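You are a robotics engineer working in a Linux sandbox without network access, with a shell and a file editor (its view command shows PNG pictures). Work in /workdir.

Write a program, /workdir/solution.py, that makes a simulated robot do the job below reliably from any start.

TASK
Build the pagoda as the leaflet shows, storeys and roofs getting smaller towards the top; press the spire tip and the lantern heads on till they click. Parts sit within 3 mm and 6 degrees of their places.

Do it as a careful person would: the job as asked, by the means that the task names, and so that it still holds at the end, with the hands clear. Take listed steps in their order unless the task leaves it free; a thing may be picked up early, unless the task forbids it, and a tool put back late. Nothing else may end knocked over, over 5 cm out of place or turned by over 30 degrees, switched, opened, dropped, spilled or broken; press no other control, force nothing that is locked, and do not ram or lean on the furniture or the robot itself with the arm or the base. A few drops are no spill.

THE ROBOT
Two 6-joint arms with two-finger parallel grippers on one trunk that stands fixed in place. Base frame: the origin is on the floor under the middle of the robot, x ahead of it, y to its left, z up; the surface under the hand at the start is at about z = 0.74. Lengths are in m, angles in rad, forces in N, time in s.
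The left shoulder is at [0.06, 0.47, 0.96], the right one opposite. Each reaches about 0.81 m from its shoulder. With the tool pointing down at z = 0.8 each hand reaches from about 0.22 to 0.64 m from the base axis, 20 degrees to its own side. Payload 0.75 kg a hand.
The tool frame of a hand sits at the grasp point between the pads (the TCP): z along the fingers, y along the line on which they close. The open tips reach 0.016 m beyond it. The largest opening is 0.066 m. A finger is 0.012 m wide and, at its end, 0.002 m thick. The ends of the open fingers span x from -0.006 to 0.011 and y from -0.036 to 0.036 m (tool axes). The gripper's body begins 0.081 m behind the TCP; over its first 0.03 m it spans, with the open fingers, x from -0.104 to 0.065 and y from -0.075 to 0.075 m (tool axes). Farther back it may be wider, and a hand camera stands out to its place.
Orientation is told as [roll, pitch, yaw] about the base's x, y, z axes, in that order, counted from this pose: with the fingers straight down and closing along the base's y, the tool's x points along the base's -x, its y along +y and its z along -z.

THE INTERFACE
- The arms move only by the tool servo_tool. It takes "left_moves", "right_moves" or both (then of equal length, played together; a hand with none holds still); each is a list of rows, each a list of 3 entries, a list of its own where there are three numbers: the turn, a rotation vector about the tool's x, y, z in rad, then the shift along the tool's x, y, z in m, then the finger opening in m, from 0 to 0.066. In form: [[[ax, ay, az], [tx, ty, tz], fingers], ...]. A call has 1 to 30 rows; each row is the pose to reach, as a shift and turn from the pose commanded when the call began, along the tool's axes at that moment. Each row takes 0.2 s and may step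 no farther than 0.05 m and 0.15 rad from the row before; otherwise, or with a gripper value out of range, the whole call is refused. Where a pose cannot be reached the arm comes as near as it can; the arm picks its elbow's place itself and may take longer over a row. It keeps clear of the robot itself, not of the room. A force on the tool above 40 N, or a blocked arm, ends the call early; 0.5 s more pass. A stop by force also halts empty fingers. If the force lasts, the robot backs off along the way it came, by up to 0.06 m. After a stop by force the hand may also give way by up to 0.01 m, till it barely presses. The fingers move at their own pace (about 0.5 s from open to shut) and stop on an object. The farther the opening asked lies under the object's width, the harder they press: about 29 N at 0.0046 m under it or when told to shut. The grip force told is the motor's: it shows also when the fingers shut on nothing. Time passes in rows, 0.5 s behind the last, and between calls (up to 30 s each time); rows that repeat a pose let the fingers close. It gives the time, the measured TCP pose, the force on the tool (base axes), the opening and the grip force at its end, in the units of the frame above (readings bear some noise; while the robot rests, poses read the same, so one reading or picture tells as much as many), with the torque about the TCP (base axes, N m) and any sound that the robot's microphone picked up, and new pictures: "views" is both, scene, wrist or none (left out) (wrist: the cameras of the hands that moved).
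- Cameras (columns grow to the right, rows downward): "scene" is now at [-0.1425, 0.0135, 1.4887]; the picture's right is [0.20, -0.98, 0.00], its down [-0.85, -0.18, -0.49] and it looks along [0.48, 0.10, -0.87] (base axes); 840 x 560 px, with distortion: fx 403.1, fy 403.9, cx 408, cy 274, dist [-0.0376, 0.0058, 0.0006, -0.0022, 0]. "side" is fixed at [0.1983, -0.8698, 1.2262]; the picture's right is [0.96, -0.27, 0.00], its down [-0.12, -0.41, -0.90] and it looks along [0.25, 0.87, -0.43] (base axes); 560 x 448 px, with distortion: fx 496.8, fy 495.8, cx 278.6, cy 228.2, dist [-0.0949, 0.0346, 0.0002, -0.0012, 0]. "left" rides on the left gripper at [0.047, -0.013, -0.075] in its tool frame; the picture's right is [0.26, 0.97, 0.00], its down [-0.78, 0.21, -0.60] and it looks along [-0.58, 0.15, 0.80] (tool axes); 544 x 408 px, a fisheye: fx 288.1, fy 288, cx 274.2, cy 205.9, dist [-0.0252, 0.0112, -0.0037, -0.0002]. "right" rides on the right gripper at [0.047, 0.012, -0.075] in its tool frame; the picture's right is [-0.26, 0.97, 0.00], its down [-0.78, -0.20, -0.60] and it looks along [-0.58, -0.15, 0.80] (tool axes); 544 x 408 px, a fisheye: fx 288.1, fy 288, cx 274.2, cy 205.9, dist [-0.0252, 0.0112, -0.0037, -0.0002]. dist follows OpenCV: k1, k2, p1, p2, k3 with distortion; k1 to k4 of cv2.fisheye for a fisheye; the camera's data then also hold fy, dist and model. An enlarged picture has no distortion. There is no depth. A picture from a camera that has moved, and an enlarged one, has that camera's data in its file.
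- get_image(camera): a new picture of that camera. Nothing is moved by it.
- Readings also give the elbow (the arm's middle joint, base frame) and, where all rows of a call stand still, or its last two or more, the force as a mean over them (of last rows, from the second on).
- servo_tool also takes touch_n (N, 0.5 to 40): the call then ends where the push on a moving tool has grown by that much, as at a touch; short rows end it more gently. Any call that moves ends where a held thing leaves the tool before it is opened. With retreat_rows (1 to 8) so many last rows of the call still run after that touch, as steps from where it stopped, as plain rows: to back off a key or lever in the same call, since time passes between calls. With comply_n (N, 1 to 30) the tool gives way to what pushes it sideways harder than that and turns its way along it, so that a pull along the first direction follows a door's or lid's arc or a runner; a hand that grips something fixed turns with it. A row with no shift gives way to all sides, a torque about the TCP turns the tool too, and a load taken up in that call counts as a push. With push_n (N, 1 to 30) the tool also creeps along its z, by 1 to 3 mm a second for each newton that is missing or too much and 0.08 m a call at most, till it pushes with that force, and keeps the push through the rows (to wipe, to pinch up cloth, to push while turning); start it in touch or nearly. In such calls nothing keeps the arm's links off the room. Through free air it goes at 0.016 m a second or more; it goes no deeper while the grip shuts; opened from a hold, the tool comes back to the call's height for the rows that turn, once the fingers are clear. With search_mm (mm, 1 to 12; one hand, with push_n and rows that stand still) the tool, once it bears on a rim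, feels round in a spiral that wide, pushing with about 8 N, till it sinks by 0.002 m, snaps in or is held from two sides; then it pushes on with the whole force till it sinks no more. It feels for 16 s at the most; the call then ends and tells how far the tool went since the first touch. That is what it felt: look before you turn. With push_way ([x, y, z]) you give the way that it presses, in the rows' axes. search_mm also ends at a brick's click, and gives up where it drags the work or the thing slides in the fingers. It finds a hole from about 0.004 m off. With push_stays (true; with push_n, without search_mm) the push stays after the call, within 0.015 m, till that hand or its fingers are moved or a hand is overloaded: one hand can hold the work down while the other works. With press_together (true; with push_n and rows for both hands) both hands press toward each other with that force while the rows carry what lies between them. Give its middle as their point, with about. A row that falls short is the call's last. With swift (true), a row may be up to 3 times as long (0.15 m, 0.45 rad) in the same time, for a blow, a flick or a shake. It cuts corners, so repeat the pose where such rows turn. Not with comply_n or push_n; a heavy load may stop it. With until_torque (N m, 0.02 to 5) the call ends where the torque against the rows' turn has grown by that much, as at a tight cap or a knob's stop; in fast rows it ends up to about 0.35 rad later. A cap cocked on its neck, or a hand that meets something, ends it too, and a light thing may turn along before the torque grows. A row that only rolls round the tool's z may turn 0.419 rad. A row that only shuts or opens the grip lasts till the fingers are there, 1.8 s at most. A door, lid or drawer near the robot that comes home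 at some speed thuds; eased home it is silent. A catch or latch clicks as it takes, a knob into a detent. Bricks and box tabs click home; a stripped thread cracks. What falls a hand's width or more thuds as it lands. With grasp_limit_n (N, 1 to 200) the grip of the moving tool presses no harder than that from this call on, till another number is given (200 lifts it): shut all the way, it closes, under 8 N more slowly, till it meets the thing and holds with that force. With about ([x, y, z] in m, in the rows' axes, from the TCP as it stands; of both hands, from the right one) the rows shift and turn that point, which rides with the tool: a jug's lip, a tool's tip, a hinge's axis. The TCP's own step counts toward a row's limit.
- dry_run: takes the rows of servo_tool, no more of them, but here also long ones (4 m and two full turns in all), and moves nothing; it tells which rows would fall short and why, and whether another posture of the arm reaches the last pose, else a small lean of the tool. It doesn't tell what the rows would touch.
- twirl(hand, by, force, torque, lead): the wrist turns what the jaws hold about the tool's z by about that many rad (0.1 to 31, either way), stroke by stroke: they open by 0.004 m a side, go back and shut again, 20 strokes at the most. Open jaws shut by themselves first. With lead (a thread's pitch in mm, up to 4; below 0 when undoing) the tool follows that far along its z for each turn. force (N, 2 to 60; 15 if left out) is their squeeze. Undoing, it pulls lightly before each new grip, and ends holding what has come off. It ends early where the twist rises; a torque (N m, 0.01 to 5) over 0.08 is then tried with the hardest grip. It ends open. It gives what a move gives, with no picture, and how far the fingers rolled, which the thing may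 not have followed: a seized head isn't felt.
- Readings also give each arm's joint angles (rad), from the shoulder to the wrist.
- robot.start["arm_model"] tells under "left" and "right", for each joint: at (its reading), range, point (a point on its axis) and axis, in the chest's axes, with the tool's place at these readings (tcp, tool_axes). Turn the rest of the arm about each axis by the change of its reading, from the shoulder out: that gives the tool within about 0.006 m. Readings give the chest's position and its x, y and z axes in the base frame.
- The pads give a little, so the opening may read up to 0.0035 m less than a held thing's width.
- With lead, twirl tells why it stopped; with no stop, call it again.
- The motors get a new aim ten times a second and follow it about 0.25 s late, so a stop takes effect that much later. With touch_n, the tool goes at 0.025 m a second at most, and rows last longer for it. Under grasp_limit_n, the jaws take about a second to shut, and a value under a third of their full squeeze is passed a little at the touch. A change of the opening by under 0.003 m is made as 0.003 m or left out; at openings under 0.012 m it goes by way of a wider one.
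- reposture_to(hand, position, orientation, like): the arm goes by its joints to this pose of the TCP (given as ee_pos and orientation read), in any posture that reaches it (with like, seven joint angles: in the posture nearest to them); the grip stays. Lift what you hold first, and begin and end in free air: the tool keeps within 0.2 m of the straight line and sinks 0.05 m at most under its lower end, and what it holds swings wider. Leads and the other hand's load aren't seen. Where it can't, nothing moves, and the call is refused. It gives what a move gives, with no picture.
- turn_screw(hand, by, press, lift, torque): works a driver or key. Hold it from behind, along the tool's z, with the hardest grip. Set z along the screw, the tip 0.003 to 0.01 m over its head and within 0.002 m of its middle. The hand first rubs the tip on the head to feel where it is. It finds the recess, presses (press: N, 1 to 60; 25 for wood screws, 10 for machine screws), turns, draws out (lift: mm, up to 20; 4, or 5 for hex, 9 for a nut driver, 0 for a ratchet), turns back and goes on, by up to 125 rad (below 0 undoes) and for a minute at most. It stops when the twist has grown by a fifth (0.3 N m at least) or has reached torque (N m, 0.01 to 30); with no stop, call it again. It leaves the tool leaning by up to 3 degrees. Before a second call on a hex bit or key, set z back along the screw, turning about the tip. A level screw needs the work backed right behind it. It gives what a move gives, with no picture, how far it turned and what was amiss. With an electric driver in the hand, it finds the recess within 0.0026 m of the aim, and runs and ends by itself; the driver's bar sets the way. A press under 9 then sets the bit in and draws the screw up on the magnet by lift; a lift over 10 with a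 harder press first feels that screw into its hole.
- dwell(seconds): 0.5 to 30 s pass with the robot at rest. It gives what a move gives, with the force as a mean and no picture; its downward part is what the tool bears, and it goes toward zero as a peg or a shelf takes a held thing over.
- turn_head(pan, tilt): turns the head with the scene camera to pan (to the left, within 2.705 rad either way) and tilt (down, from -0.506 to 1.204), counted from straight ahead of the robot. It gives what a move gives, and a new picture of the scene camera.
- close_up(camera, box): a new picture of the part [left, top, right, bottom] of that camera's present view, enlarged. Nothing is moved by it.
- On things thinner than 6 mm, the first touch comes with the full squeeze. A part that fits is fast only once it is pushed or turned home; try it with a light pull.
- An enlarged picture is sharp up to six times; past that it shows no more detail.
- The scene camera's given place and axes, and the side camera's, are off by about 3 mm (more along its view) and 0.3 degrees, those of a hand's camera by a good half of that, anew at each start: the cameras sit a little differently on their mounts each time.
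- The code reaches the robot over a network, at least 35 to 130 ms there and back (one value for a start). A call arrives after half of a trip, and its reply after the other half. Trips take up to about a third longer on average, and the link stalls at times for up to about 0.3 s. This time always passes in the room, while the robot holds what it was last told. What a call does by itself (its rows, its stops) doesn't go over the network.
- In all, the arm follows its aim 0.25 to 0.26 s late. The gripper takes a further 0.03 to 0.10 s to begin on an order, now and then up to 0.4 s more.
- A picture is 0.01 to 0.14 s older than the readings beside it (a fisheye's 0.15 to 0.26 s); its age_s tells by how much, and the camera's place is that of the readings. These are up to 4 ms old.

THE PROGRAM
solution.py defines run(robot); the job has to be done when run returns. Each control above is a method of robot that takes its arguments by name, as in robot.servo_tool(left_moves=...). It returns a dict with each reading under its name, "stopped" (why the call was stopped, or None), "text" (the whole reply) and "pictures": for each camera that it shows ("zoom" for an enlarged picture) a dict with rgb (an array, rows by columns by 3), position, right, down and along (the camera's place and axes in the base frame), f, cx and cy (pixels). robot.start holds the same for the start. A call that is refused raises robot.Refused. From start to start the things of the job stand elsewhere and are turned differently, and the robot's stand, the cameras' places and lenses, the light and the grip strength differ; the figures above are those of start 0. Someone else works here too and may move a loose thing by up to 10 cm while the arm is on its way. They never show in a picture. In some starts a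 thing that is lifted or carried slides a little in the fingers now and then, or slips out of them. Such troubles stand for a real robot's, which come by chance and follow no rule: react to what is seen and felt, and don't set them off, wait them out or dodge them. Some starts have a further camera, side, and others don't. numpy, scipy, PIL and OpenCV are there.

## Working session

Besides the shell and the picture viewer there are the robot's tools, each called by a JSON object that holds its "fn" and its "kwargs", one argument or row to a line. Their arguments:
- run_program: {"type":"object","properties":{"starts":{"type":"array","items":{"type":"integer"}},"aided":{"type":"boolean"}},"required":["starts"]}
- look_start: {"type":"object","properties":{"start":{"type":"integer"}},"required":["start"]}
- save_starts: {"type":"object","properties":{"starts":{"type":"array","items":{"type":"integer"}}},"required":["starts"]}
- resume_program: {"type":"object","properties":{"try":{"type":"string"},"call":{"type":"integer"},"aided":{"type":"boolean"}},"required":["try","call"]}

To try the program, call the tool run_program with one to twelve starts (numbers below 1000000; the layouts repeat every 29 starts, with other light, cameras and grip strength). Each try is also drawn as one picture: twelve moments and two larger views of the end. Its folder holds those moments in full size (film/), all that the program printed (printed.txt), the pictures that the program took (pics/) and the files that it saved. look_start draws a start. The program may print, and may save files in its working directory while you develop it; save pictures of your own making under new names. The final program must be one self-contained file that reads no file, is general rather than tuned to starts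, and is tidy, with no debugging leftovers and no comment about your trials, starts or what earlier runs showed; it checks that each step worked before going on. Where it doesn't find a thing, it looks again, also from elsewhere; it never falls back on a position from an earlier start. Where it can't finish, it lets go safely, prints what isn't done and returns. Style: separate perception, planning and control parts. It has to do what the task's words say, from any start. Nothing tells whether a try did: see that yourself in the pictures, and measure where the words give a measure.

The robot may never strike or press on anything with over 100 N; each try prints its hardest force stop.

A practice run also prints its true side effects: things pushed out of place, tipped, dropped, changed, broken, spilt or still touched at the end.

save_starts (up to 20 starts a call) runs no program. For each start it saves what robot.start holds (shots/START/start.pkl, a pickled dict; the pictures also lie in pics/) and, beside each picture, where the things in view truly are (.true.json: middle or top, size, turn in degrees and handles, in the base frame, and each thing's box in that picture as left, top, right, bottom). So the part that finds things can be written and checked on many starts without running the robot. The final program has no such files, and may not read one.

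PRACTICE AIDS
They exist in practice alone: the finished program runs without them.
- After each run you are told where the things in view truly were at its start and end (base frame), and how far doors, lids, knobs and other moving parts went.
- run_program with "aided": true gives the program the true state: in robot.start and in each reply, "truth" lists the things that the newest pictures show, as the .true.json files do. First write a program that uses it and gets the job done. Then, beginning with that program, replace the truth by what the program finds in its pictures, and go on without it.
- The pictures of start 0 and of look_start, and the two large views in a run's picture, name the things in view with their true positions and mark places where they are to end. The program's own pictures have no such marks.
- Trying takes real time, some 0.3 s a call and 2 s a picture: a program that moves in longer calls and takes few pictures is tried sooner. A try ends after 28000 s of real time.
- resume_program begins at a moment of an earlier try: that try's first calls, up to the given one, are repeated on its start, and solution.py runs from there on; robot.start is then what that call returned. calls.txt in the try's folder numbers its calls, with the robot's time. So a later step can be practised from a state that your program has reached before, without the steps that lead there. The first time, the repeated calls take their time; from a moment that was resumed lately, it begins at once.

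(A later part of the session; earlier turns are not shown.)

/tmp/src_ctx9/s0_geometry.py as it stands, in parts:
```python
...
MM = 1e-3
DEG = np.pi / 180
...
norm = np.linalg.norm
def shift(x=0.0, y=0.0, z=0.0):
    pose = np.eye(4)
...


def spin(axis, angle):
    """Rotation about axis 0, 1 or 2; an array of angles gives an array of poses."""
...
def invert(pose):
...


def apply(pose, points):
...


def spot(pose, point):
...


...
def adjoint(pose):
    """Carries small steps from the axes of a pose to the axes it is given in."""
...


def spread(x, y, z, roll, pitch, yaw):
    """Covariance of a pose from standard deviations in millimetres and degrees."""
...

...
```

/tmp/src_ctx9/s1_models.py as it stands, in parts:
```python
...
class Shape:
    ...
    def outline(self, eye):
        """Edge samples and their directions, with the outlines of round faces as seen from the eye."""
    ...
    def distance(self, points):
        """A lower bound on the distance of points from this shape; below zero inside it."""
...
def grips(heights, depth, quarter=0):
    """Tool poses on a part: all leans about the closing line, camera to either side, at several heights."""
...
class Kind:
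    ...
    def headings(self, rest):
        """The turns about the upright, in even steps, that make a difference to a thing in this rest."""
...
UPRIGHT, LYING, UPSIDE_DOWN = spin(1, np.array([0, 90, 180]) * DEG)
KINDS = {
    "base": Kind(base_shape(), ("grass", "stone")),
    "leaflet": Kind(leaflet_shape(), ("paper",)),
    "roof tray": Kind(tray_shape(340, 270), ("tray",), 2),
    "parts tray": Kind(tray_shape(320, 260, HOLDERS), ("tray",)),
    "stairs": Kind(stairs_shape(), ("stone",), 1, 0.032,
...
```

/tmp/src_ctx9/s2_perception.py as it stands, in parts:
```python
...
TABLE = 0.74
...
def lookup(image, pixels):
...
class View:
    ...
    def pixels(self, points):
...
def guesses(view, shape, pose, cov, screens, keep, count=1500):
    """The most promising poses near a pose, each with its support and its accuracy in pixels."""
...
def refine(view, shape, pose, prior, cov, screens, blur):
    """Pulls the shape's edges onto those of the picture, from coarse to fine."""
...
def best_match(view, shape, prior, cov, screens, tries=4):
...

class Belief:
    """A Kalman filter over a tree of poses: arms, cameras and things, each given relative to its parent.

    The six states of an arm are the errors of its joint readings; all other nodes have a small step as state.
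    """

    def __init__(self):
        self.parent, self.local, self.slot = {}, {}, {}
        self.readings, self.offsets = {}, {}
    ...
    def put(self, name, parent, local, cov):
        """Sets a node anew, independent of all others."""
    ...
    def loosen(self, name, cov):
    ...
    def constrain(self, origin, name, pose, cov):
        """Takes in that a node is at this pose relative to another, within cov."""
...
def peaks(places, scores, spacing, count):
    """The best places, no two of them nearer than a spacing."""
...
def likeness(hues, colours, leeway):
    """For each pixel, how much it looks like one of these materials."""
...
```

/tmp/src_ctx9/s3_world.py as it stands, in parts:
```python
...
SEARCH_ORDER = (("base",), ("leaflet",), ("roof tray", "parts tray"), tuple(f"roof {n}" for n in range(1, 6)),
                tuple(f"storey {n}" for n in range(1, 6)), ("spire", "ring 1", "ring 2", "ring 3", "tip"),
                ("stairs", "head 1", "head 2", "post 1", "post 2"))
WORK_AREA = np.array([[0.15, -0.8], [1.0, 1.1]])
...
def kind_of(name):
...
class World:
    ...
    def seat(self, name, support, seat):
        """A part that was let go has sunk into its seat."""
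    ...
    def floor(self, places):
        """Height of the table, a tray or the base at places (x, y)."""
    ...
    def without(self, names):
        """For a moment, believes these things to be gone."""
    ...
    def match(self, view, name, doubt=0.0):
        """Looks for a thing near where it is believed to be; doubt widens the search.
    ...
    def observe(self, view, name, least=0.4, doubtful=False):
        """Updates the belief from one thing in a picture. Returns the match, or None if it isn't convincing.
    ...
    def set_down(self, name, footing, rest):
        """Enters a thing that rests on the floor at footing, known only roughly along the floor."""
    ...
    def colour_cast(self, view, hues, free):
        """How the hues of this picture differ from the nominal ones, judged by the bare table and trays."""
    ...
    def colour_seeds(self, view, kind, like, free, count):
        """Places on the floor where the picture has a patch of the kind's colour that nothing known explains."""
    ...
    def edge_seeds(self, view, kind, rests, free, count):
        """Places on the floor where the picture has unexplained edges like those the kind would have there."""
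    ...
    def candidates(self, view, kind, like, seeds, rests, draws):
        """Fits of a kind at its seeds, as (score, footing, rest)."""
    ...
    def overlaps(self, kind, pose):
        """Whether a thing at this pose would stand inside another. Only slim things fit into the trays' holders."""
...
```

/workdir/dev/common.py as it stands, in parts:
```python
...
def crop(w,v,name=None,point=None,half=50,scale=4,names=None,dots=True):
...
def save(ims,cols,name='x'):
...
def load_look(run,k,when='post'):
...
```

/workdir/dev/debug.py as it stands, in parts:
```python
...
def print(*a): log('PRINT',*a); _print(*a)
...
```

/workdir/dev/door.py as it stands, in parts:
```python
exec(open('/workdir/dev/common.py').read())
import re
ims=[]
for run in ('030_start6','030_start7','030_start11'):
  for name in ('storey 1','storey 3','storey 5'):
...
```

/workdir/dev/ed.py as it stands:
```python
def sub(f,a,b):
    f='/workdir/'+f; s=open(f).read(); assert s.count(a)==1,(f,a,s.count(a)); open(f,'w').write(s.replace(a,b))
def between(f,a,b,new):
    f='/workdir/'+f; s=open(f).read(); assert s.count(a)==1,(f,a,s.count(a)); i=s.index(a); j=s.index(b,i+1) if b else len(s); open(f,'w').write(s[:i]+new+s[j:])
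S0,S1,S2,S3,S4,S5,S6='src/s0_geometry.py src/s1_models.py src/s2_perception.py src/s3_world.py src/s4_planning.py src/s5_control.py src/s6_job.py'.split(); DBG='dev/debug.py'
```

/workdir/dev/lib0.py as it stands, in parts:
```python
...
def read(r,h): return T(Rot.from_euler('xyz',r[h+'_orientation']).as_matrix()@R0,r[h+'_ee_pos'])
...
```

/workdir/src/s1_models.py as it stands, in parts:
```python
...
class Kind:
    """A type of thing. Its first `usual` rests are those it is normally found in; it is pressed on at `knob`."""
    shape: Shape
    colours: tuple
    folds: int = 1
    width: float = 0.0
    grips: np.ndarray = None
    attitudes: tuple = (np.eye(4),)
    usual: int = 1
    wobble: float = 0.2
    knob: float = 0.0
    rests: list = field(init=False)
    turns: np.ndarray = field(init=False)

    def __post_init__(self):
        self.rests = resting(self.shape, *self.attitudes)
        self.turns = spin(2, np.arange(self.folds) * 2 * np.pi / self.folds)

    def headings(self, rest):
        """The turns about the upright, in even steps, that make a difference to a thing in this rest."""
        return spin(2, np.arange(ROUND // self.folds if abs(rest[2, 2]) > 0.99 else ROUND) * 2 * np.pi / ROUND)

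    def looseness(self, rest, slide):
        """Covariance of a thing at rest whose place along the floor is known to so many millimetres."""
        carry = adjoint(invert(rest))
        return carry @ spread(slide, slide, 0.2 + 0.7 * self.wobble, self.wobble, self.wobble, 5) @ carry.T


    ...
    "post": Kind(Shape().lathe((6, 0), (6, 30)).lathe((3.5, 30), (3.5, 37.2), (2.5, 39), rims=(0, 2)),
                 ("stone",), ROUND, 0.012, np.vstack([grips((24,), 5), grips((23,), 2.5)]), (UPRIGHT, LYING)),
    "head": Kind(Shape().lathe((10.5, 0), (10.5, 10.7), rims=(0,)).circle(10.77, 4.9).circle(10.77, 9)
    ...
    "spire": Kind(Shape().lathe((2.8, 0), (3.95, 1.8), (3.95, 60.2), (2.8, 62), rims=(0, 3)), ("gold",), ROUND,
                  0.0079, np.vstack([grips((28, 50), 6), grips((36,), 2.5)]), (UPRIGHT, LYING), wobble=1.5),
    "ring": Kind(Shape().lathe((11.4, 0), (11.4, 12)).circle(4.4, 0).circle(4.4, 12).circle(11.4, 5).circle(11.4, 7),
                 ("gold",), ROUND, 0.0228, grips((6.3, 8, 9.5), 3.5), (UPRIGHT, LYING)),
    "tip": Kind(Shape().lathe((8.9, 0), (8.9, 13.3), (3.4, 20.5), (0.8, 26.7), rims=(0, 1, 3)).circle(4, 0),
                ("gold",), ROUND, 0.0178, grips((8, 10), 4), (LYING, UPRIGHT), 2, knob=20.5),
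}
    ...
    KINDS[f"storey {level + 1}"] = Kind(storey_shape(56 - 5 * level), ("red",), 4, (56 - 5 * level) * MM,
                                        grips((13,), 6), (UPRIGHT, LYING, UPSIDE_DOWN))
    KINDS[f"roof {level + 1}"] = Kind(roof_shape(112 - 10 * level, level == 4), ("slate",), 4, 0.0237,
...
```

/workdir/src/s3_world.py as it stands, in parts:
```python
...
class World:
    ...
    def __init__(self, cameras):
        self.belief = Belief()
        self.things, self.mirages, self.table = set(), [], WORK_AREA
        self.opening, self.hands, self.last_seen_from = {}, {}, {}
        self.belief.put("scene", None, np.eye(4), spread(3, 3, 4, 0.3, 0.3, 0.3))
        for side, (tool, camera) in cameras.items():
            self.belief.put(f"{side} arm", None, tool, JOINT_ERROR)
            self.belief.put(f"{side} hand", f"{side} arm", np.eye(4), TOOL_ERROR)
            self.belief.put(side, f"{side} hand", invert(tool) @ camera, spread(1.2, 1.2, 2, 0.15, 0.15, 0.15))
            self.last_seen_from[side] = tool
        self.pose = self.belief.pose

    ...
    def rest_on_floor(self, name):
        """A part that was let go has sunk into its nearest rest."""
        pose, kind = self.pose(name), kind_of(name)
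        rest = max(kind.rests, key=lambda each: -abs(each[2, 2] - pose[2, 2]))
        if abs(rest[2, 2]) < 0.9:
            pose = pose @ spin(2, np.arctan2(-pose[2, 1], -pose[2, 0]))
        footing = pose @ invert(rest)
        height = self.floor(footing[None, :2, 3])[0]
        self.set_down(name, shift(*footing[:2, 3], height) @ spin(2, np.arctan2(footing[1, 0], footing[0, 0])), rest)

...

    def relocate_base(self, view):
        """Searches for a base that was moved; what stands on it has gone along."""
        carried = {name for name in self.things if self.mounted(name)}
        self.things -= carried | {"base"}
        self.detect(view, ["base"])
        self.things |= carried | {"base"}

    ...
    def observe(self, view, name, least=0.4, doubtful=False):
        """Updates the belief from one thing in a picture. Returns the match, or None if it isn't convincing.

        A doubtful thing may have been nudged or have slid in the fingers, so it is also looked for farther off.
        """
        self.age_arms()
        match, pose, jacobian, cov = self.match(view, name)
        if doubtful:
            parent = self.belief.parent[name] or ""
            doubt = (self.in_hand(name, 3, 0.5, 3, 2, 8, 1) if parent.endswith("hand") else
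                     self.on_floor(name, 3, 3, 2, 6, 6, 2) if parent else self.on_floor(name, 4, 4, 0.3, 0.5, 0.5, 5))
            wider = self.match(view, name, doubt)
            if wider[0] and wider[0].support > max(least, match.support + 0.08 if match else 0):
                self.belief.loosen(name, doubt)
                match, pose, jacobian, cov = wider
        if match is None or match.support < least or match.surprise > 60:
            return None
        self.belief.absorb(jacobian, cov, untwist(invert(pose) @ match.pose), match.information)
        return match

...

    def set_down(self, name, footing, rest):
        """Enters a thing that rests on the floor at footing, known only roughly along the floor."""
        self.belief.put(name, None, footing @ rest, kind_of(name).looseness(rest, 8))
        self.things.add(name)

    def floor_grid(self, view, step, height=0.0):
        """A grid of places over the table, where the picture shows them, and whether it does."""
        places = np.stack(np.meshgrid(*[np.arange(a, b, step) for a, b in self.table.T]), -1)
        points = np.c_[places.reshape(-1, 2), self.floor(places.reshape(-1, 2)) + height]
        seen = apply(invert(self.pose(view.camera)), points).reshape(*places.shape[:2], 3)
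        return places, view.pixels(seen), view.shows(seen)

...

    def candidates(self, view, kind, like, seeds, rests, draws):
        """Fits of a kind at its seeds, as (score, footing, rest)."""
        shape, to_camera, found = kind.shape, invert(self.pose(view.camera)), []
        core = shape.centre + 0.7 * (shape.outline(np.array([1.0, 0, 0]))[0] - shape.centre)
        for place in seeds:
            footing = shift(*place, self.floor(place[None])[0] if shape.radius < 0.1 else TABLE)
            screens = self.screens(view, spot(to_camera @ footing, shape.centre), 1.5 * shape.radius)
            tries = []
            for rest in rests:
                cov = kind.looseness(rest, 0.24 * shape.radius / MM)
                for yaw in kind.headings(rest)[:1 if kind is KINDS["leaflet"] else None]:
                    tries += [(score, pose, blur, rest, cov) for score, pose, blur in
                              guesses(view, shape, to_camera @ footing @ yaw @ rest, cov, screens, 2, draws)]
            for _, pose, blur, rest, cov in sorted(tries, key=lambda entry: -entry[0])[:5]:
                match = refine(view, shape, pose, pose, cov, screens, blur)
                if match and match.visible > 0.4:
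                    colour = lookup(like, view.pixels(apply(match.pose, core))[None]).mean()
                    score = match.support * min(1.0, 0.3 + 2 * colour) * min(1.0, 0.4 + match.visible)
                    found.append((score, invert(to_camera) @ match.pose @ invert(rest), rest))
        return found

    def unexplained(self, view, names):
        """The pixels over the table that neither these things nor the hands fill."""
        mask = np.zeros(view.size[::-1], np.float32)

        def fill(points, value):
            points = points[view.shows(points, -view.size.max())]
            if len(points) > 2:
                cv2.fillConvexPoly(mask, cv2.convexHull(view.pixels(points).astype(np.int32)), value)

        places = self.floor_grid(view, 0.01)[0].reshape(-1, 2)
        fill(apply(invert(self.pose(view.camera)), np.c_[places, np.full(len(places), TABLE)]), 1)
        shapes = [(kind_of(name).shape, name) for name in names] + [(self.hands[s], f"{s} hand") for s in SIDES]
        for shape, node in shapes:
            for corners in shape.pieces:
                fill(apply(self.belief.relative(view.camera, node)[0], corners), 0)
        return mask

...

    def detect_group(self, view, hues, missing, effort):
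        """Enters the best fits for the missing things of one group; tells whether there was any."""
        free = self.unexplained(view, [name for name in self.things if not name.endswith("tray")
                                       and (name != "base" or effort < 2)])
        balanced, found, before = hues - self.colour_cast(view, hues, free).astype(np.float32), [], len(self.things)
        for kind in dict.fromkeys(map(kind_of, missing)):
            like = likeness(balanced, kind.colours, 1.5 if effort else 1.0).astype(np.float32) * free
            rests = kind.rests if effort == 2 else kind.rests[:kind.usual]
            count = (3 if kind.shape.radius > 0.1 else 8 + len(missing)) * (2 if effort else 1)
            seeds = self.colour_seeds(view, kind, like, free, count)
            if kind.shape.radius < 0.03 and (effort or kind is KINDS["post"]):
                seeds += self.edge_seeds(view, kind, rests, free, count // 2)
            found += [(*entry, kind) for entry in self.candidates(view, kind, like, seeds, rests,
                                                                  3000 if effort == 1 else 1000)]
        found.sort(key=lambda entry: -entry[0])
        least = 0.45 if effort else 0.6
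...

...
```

View /workdir/pics/x.png

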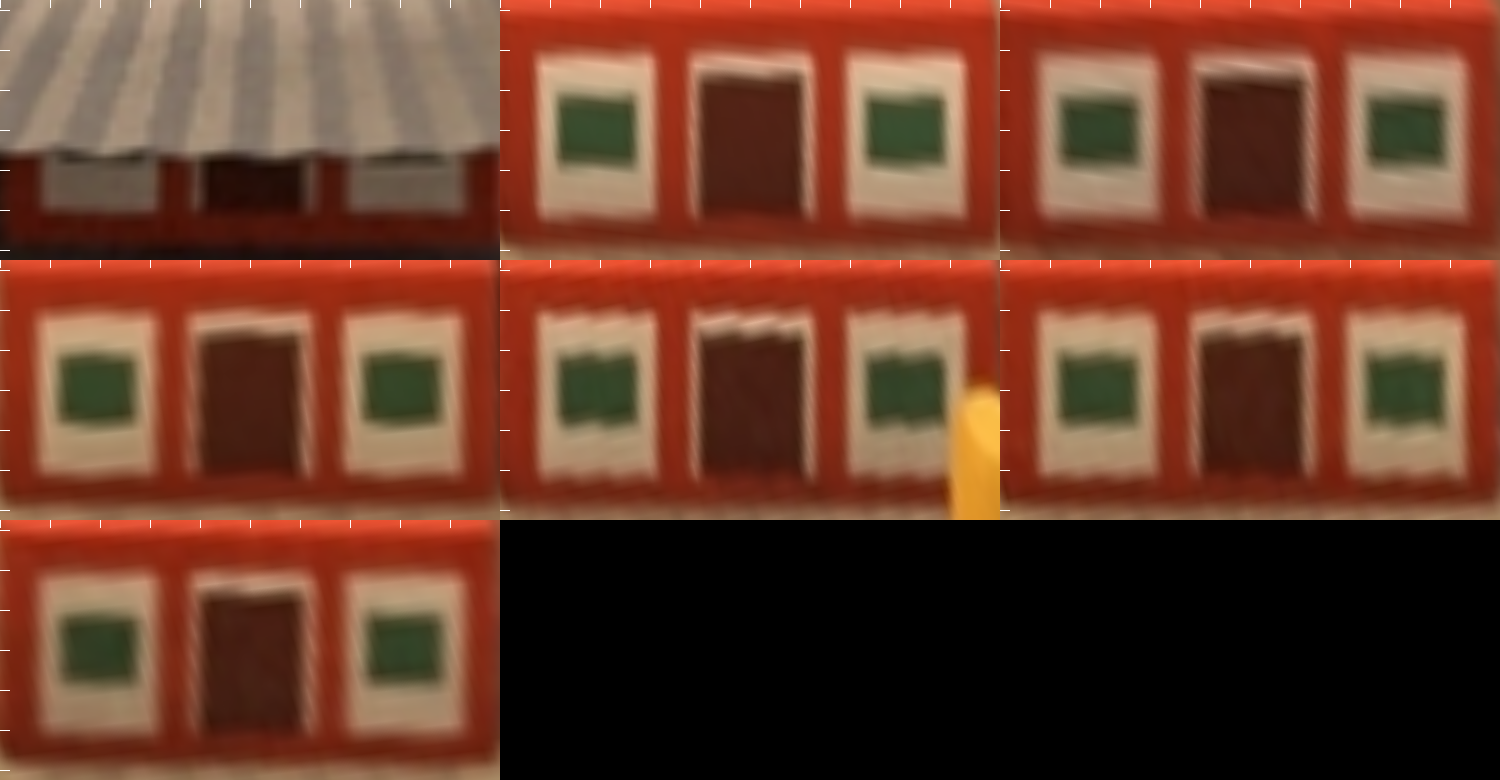

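```bash
cd /workdir; cat > /tmp/e1.py <<'E'
exec(open('/workdir/dev/ed.py').read())
sub(S1,'''    """A type of thing. Its first `usual` rests are those it is normally found in; it is pressed on at `knob`."""''',
'''    """A type of thing. Its first `usual` rests are those it is normally found in; it is pressed on at `knob`.

    It may be off level by about `wobble` degrees on the floor, and by `play` degrees in its seat.
    """''')
sub(S1,'''    knob: float = 0.0
''','''    play: float = 0.4
    knob: float = 0.0
''')
sub(S1,'''    def looseness(self''','''    def tumbles(self, steepest=180):
        """Attitudes in even steps, up to a tilt, that make a difference to this thing."""
        return np.array([spin(2, way) @ spin(1, tilt) @ spin(2, turn - way)
                         for tilt in np.arange(0, steepest + 1, 18) * DEG
                         for way in np.linspace(0, 2 * np.pi, int(1.5 + 19 * np.sin(tilt)), endpoint=False)
                         for turn in np.arange(0, 359 / self.folds, 22.5) * DEG])

    def about_middle(self, slide, turn):
        """Covariance of a thing that may be shifted, and turned about its middle, in any direction."""
        carry = adjoint(shift(*self.shape.centre))
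        return carry @ spread(slide, slide, slide, turn, turn, turn) @ carry.T

    def looseness(self''')
sub(S1,'''grips((23,), 2.5)]), (UPRIGHT, LYING)),''','''grips((23,), 2.5)]), (UPRIGHT, LYING),
                 play=2.2),''')
sub(S1,'''(UPRIGHT, LYING), wobble=1.5),''','''(UPRIGHT, LYING), wobble=1.5,
                  play=1.4),''')
sub(S1,'''(LYING, UPRIGHT), 2, knob=20.5),''','''(LYING, UPRIGHT, spin(1, 121.2 * DEG)), 3, knob=20.5),''')
sub(S3,'''    def unexplained(self''','''    def tumbled(self, view, kind, middle, attitudes, skip=()):
        """The best fit of a kind that lies about a point in any of these attitudes; None if there is none."""
        shape, size = kind.shape, kind.shape.radius / MM
        place = invert(self.pose(view.camera)) @ shift(*middle)
        screens = self.screens(view, place[:3, 3], 1.5 * shape.radius, skip)
        tries = [guess for attitude in attitudes for guess in guesses(
            view, shape, place @ attitude @ shift(*-shape.centre), kind.about_middle(0.16 * size, 5), screens, 1, 300)]
        matches = [best_match(view, shape, pose, kind.about_middle(0.08 * size, 6), screens, 2)
                   for _, pose, _ in sorted(tries, key=lambda entry: -entry[0])[:16]]
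        return max(filter(None, matches), key=lambda match: match.support * min(1.0, 0.4 + match.visible), default=None)

    def unexplained(self''')
E
python /tmp/e1.py; cat > dev/d4.py <<'E'
# d4.py run:look:name:steepest[:dx,dy,dz] ... tumbled fits
exec(open('/workdir/dev/common.py').read())
ims=[]
for a in sys.argv[1:]:
    p=a.split(':'); w,v,d=load_look(p[0] if p[0][3]=='_' else '030_start'+p[0],int(p[1])) if len(p[0])>3 else load_look('030_start'+p[0],int(p[1])); name=p[2].replace('_',' '); kind=kind_of(name)
    c=spot(w.pose(name),kind.shape.centre) if len(p)<5 else np.array(eval(p[4]))*1e-3
    now=w.match(v,name)[0] if name in w.things else None
    t=time.time(); m=w.tumbled(v,kind,c,kind.tumbles(int(p[3])),[name])
    M=w.pose(v.camera)@m.pose
    print(a,'now %.2f tilt %.0f'%(now.support if now else 0,np.degrees(np.arccos(w.pose(name)[2,2]))),'-> %.2f vis %.2f tilt %.0f'%(m.support,m.visible,np.degrees(np.arccos(M[2,2]))),((spot(M,kind.shape.centre)-c)*1e3).round(1),'%.1fs'%(time.time()-t))
    w.belief.put(name,None,M,np.eye(6)); w.things.add(name)
    half=int(1.4*kind.shape.radius*v.focal[0]/norm(m.pose[:3,3])); im=crop(w,v,name,half=half,scale=max(1,round(200/half))); ims.append(cv2.resize(im,(380,380),interpolation=cv2.INTER_AREA))
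save(ims,4)
E
python dev/d4.py 13:44:head_2:54 13:45:head_2:54 13:46:head_2:54 13:47:head_2:54 4:186:tip:180 4:187:tip:180 4:188:tip:180 4:189:tip:180 0:50:storey_1:180:567,-216,771 0:51:storey_1:180:562,-212,771 0:52:storey_1:180:570,-220,771 13:49:head_2:180:372,-62,775
```

```text
13:44:head_2:54 now 0.67 tilt 6 -> 0.78 vis 1.00 tilt 35 [-1.9 -0.4  1.5] 0.6s
13:45:head_2:54 now 0.34 tilt 6 -> 0.65 vis 1.00 tilt 36 [-1.6 -0.1  2.3] 0.8s
13:46:head_2:54 now 0.51 tilt 5 -> 0.66 vis 0.97 tilt 34 [-2.   0.9  0.7] 0.7s
13:47:head_2:54 now 0.24 tilt 4 -> 0.62 vis 0.96 tilt 34 [-2.5  0.6  2.6] 0.8s
4:186:tip:180 now 0.00 tilt 0 -> 0.90 vis 1.00 tilt 125 [ 1.5  0.4 -3.9] 0.8s
4:187:tip:180 now 0.00 tilt 0 -> 0.76 vis 1.00 tilt 133 [ 2.2 -0.8 -4. ] 0.8s
4:188:tip:180 now 0.58 tilt 0 -> 0.83 vis 1.00 tilt 127 [ 3.1  1.3 -6.6] 0.8s
4:189:tip:180 now 0.46 tilt 0 -> 0.82 vis 0.97 tilt 127 [ 3.2  1.3 -6.5] 0.7s
0:50:storey_1:180:567,-216,771 now 0.00 tilt 8 -> 0.92 vis 1.00 tilt 148 [ 4.6 -0.2  1.9] 2.4s
0:51:storey_1:180:562,-212,771 now 0.00 tilt 8 -> 0.81 vis 1.00 tilt 32 [ 7.6 -3.6  3. ] 2.2s
0:52:storey_1:180:570,-220,771 now 0.00 tilt 8 -> 0.83 vis 1.00 tilt 148 [-2.   4.9  5.7] 2.3s
13:49:head_2:180:372,-62,775 now 0.17 tilt 4 -> 0.72 vis 1.00 tilt 52 [ 7.3 -3.8  4.3] 1.1s
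```

View /workdir/pics/x.png

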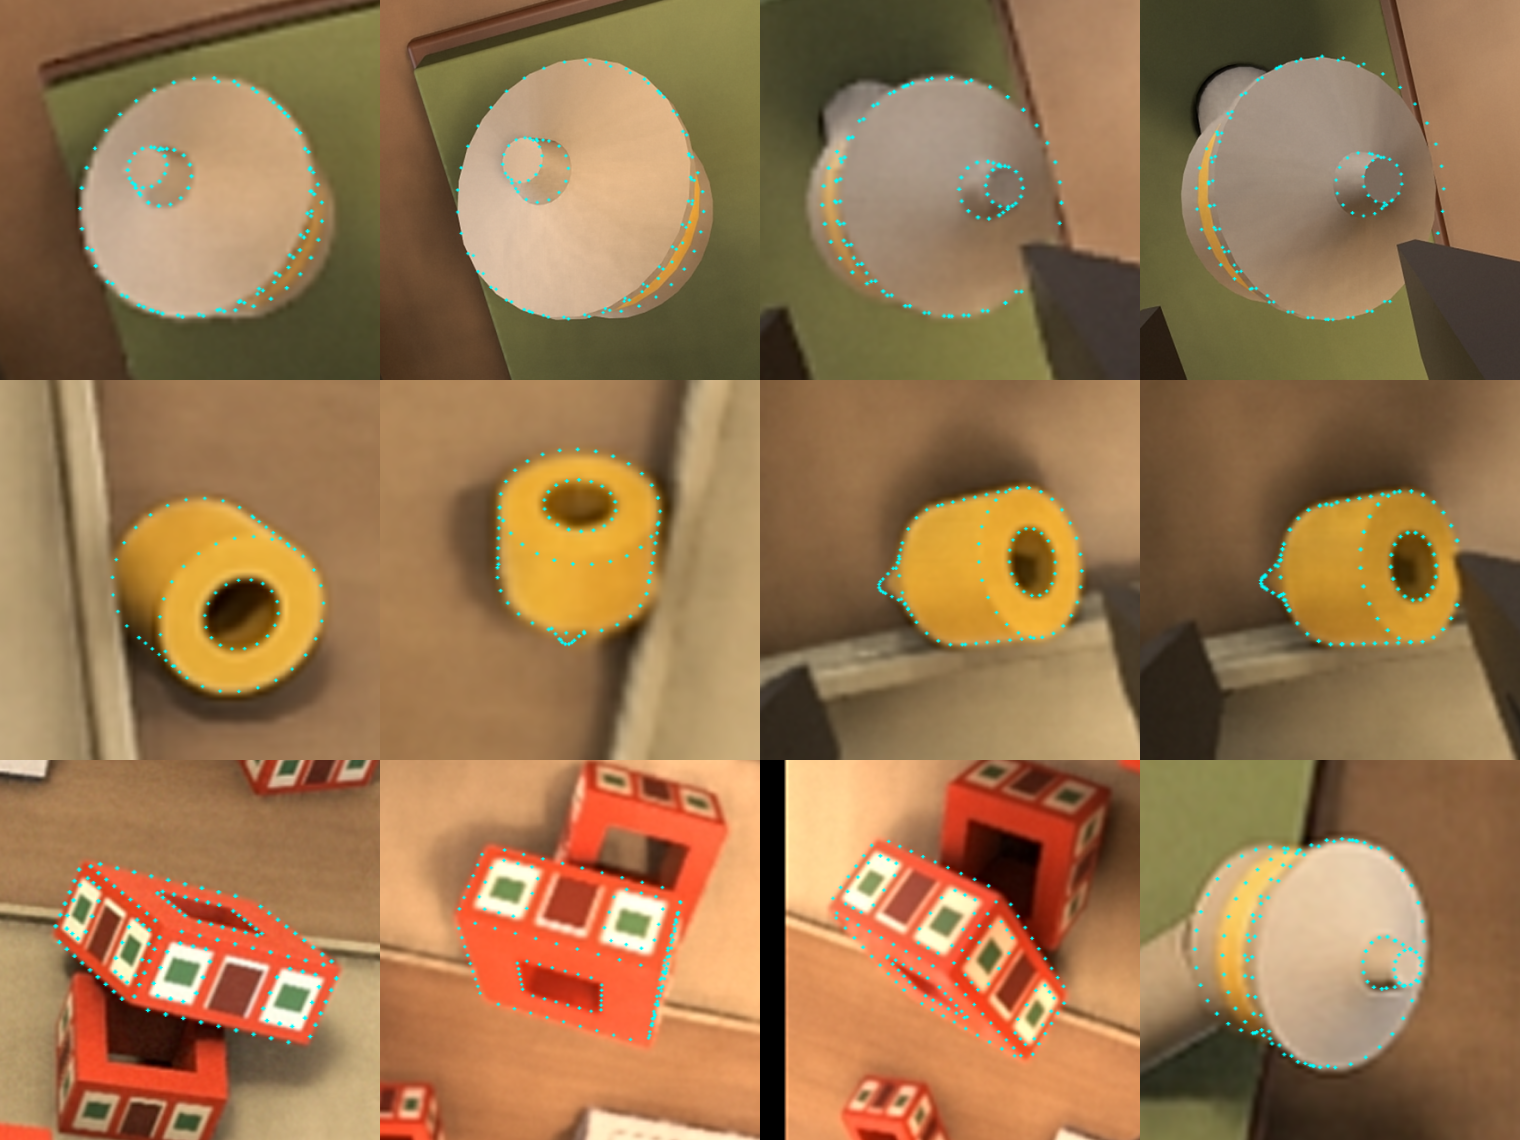

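```bash
cd /workdir; cat > /tmp/e2.py <<'E'
exec(open('/workdir/dev/ed.py').read())
# ---- models
sub(S1,'spin(1, 121.2 * DEG)), 3, knob=20.5),','spin(1, 125 * DEG)), 3,\n                wobble=0.8, knob=20.5),')
sub(S1,'''    It may be off level by about `wobble` degrees on the floor, and by `play` degrees in its seat.
''','''    It may be off level by about `wobble` degrees on the floor, and by `play` degrees in its seat.
    A `reversible` thing has the same shape at both ends.
''')
sub(S1,'''    knob: float = 0.0
''','''    knob: float = 0.0
    reversible: bool = False
''')
sub(S1,'np.arange(0, steepest + 1, 18) * DEG','np.arange(0, min(steepest, 90 if self.reversible else 180) + 1, 18) * DEG')
sub(S1,'play=1.4),','play=1.4, reversible=True),')
sub(S1,'3.5), (UPRIGHT, LYING)),','3.5), (UPRIGHT, LYING), reversible=True),')
sub(S1,'(UPRIGHT, LYING, UPSIDE_DOWN))','(UPRIGHT, LYING, UPSIDE_DOWN), reversible=True)')
# ---- perception
sub(S2,'''class Belief:''','''def upside_down(view, width, pose):
    """Whether the door that a storey at this pose shows has its white lintel below."""
    face = max(pose @ spin(2, np.arange(4) * np.pi / 2), key=lambda each: each[:3, 1] @ each[:3, 3])
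    door = np.array([[[x * width, -width / 2, z * MM] for x in (-0.05, 0, 0.05)] for z in range(3, 22)])
    light = lookup(view.rgb, view.pixels(apply(face, door)))[..., 1].mean(1)
    return light[-6:].max() < min(0.6 * light[:6].max(), 2.2 * np.median(light))


class Belief:''')
# ---- world
sub(S3,'self.things, self.mirages, self.table = set(), [], WORK_AREA','self.things, self.seated, self.mirages, self.table = set(), set(), [], WORK_AREA')
between(S3,'''        footing = pose @ invert(rest)
        height = self.floor(footing[None''','    def relocate_base','''        self.belief.put(name, None, self.grounded(kind, pose, rest), kind.looseness(rest, 8))

    def grounded(self, kind, pose, rest):
        """The pose near this one in which a thing has this rest on the floor."""
        footing = pose @ invert(rest)
        height = self.floor(footing[None, :2, 3])[0] if kind.shape.radius < 0.1 else TABLE
        return shift(*footing[:2, 3], height) @ spin(2, np.arctan2(footing[1, 0], footing[0, 0])) @ rest

    def seat(self, name, support, pose):
        """A part stands in its seat, which is at this pose, and may lean within its play."""
        seat, play = invert(self.pose(support)) @ pose, kind_of(name).play
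        self.belief.put(name, "base", invert(self.pose("base")) @ pose, spread(5, 5, 5, 8, 8, 5))
        self.belief.constrain(support, name, seat, spread(0.3, 0.3, 0.4, play, play, 1))
        self.belief.loosen("base", spread(0.3, 0.3, 0, 0, 0, 0.2))
        self.seated.add(name)

''')
sub(S3,'''        if doubtful:
''','''        if doubtful and name not in self.seated:
''')
between(S3,'    def set_down(self','    def floor_grid','''    def reconsider(self, view, name, steepest=180):
        """Tries whether a thing lies quite differently about the same middle, and tells if that fits better."""
        kind, parent, now = kind_of(name), self.belief.parent[name], self.match(view, name)[0]
        with self.without([name]):
            match = self.tumbled(view, kind, spot(self.pose(name), kind.shape.centre), steepest, parent is None)
        if match is None or match.visible < 0.5 or match.support < max(0.55, now.support + 0.1 if now else 0):
            return False
        self.enter(view, name, parent, self.pose(view.camera) @ match.pose, kind.about_middle(3, 4))
        return True

    def enter(self, view, name, parent, pose, cov):
        """Takes in a thing that a picture shows at about this pose."""
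        kind = kind_of(name)
        if name.startswith("storey") and upside_down(view, kind.width, invert(self.pose(view.camera)) @ pose):
            flip = shift(*2 * kind.shape.centre) @ UPSIDE_DOWN
            pose, cov = pose @ flip, adjoint(flip) @ cov @ adjoint(flip).T
        self.belief.put(name, parent, invert(self.pose(parent)) @ pose, cov)
        self.things.add(name)
        self.observe(view, name, 0.2)

''')
between(S3,'    def candidates(self','    def unexplained(self','''    def resting_fits(self, view, kind, seeds, rests, draws):
        """Fits of a kind that rests on the floor at its seeds, as (match, pose, covariance)."""
        shape, to_camera, found = kind.shape, invert(self.pose(view.camera)), []
        for place in seeds:
            footing = self.grounded(kind, shift(*place), np.eye(4))
            screens = self.screens(view, spot(to_camera @ footing, shape.centre), 1.5 * shape.radius)
            tries = []
            for rest in rests:
                cov = kind.looseness(rest, 0.24 * shape.radius / MM)
                for yaw in kind.headings(rest)[:1 if kind is KINDS["leaflet"] else None]:
                    tries += [(score, pose, blur, rest, cov) for score, pose, blur in
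                              guesses(view, shape, to_camera @ footing @ yaw @ rest, cov, screens, 2, draws)]
            for _, pose, blur, rest, cov in sorted(tries, key=lambda entry: -entry[0])[:5]:
                if match := refine(view, shape, pose, pose, cov, screens, blur):
                    found.append((match, self.grounded(kind, invert(to_camera) @ match.pose, rest),
                                  kind.looseness(rest, 8)))
        return found

    def tumbled(self, view, kind, middle, steepest=180, settling=True):
        """The best fit of a kind that lies about a point, tilted any way; None if there is none."""
        shape, size = kind.shape, kind.shape.radius / MM
        place = invert(self.pose(view.camera)) @ shift(*middle)
        screens = self.screens(view, place[:3, 3], 1.5 * shape.radius)
        tries = [guess for attitude in kind.tumbles(steepest) for guess in guesses(
            view, shape, place @ attitude @ shift(*-shape.centre), kind.about_middle(0.16 * size, 5), screens, 1, 300)]
        matches = [best_match(view, shape, pose, kind.about_middle(0.08 * size, 6), screens, 2)
                   for _, pose, _ in sorted(tries, key=lambda entry: -entry[0])[:16]]
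        match = max(filter(None, matches), key=lambda each: each.support * min(1.0, 0.4 + each.visible), default=None)
        if match and settling:
            return best_match(view, shape, self.settled(view, shape, match.pose), kind.about_middle(1, 2), screens, 2)
        return match

    def settled(self, view, shape, pose):
        """A pose in a camera's axes, slid along the line of sight to where the shape rests on something."""
        ray, slides = spot(pose, shape.centre), np.arange(-0.05, 0.05, 0.001)
        poses = np.array([shift(*slide * ray / norm(ray)) @ pose for slide in slides])
        points = apply(self.pose(view.camera) @ poses, np.vstack([shape.corners, shape.points[::3]]))
        gap = np.min([points[..., 2] - TABLE] + [kind_of(name).shape.distance(apply(invert(self.pose(name)), points))
                                                 for name in self.things], axis=(0, 2))
        return poses[np.argmin(abs(gap) + 0.1 * abs(slides))]

''')
between(S3,'    def detect_group(self',None,'''    def candidates(self, view, kind, like, free, effort, count):
        """Places where a picture may show a thing of a kind, as (score, pose, covariance)."""
        shape, rests = kind.shape, kind.rests if effort == 2 else kind.rests[:kind.usual]
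        core = shape.centre + 0.7 * (shape.outline(np.array([1.0, 0, 0]))[0] - shape.centre)

        def score(match):
            colour = lookup(like, view.pixels(apply(match.pose, core))[None]).mean()
            return match.support * min(1.0, 0.3 + 2 * colour) * min(1.0, 0.4 + match.visible) * (match.visible > 0.4)

        seeds = self.colour_seeds(view, kind, like, free, count)
        if shape.radius < 0.03 and (effort or kind is KINDS["post"]):
            seeds += self.edge_seeds(view, kind, rests, free, count // 2)
        found = [(score(match), pose, cov) for match, pose, cov in
                 self.resting_fits(view, kind, seeds, rests, 3000 if effort == 1 else 1000)]
        if effort == 2 and found and kind.grips is not None:
            middles = [spot(self.grounded(kind, shift(*place), rests[0]), shape.centre) for place in seeds[:2]]
            middles += peaks(np.array([spot(pose, shape.centre) for _, pose, _ in found]),
                             np.array([entry[0] for entry in found]), shape.radius, 3)
            for match in filter(None, (self.tumbled(view, kind, middle) for middle in middles)):
                found.append((0.85 * score(match), self.pose(view.camera) @ match.pose, kind.about_middle(3, 4)))
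        return found

    def detect_group(self, view, hues, missing, effort):
        """Enters the best fits for the missing things of one group; tells whether there was any."""
        free = self.unexplained(view, [name for name in self.things if not name.endswith("tray")
                                       and (name != "base" or effort < 2)])
        balanced, found, before = hues - self.colour_cast(view, hues, free).astype(np.float32), [], len(self.things)
        for kind in dict.fromkeys(map(kind_of, missing)):
            like = likeness(balanced, kind.colours, 1.5 if effort else 1.0).astype(np.float32) * free
            count = (3 if kind.shape.radius > 0.1 else 8 + len(missing)) * (2 if effort else 1)
            found += [(*entry, kind) for entry in self.candidates(view, kind, like, free, effort, count)]
        least = (0.6, 0.55, 0.45)[effort]
        for score, pose, cov, kind in sorted(found, key=lambda entry: -entry[0]):
            name = next((name for name in missing if kind_of(name) is kind and name not in self.things), None)
            mirage = view.camera == "scene" and any(other is kind and norm(centre - spot(pose, kind.shape.centre)) < 0.012
                                                    for other, centre in self.mirages)
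            if name and score > least and not mirage and not self.overlaps(kind, pose):
                self.enter(view, name, None, pose, cov)
                if score < 0.7 and kind.grips is not None:
                    self.reconsider(view, name)
                least = max(least, 0.7 * score)
        return len(self.things) > before

    def detect(self, view, wanted):
        """Searches a picture for things. Effort 1 takes colours less strictly; effort 2 also tries all attitudes."""
        hues = view.hues()
        for effort, group in itertools.product(range(3), SEARCH_ORDER):
            while missing := [name for name in group if name in wanted and name not in self.things]:
                if not self.detect_group(view, hues, missing, effort):
                    break
''')
E
python /tmp/e2.py; cat dev/t1.py | head -30; ls runs/010_start*/survey.pkl | wc -l
```

```text
from common import *
ALL=sum(SEARCH_ORDER,())
for s in map(int,sys.argv[1:]):
    d=pickle.load(open(f'../runs/010_start{s}/survey.pkl','rb')); w=parked_world(s); t0=time.time()
    w.belief.local['scene']=given_pose(d['scene'])
    v=View('scene',mosaic(d['tiles'])); v0=View('scene',d['scene'])
    w.find_table(v0); w.detect(v0,['base','leaflet']); w.observe(v,'base'); w.detect(v,ALL)
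    print(s,round(time.time()-t0,1),w.table.ravel(),'missing',[n for n in ALL if n not in w.things],{k:round(float(x),2) for k,x in w.scores.items() if x<.72})
    cv2.imwrite(f'../pics/d{s}.png',overlay(w,v)[:900,200:2200,::-1])
    pickle.dump((w.belief.__dict__,w.things),open(f'w{s}.pkl','wb'))
    e=errors(w,d['truth']); E=np.array(list(e.values())); m=np.median(E,0); print('   median',m,'outliers',{k:x.round(1).tolist() for k,x in e.items() if norm(x[:2]-m[:2])>2 or abs(x[3])>1.5})
10
```

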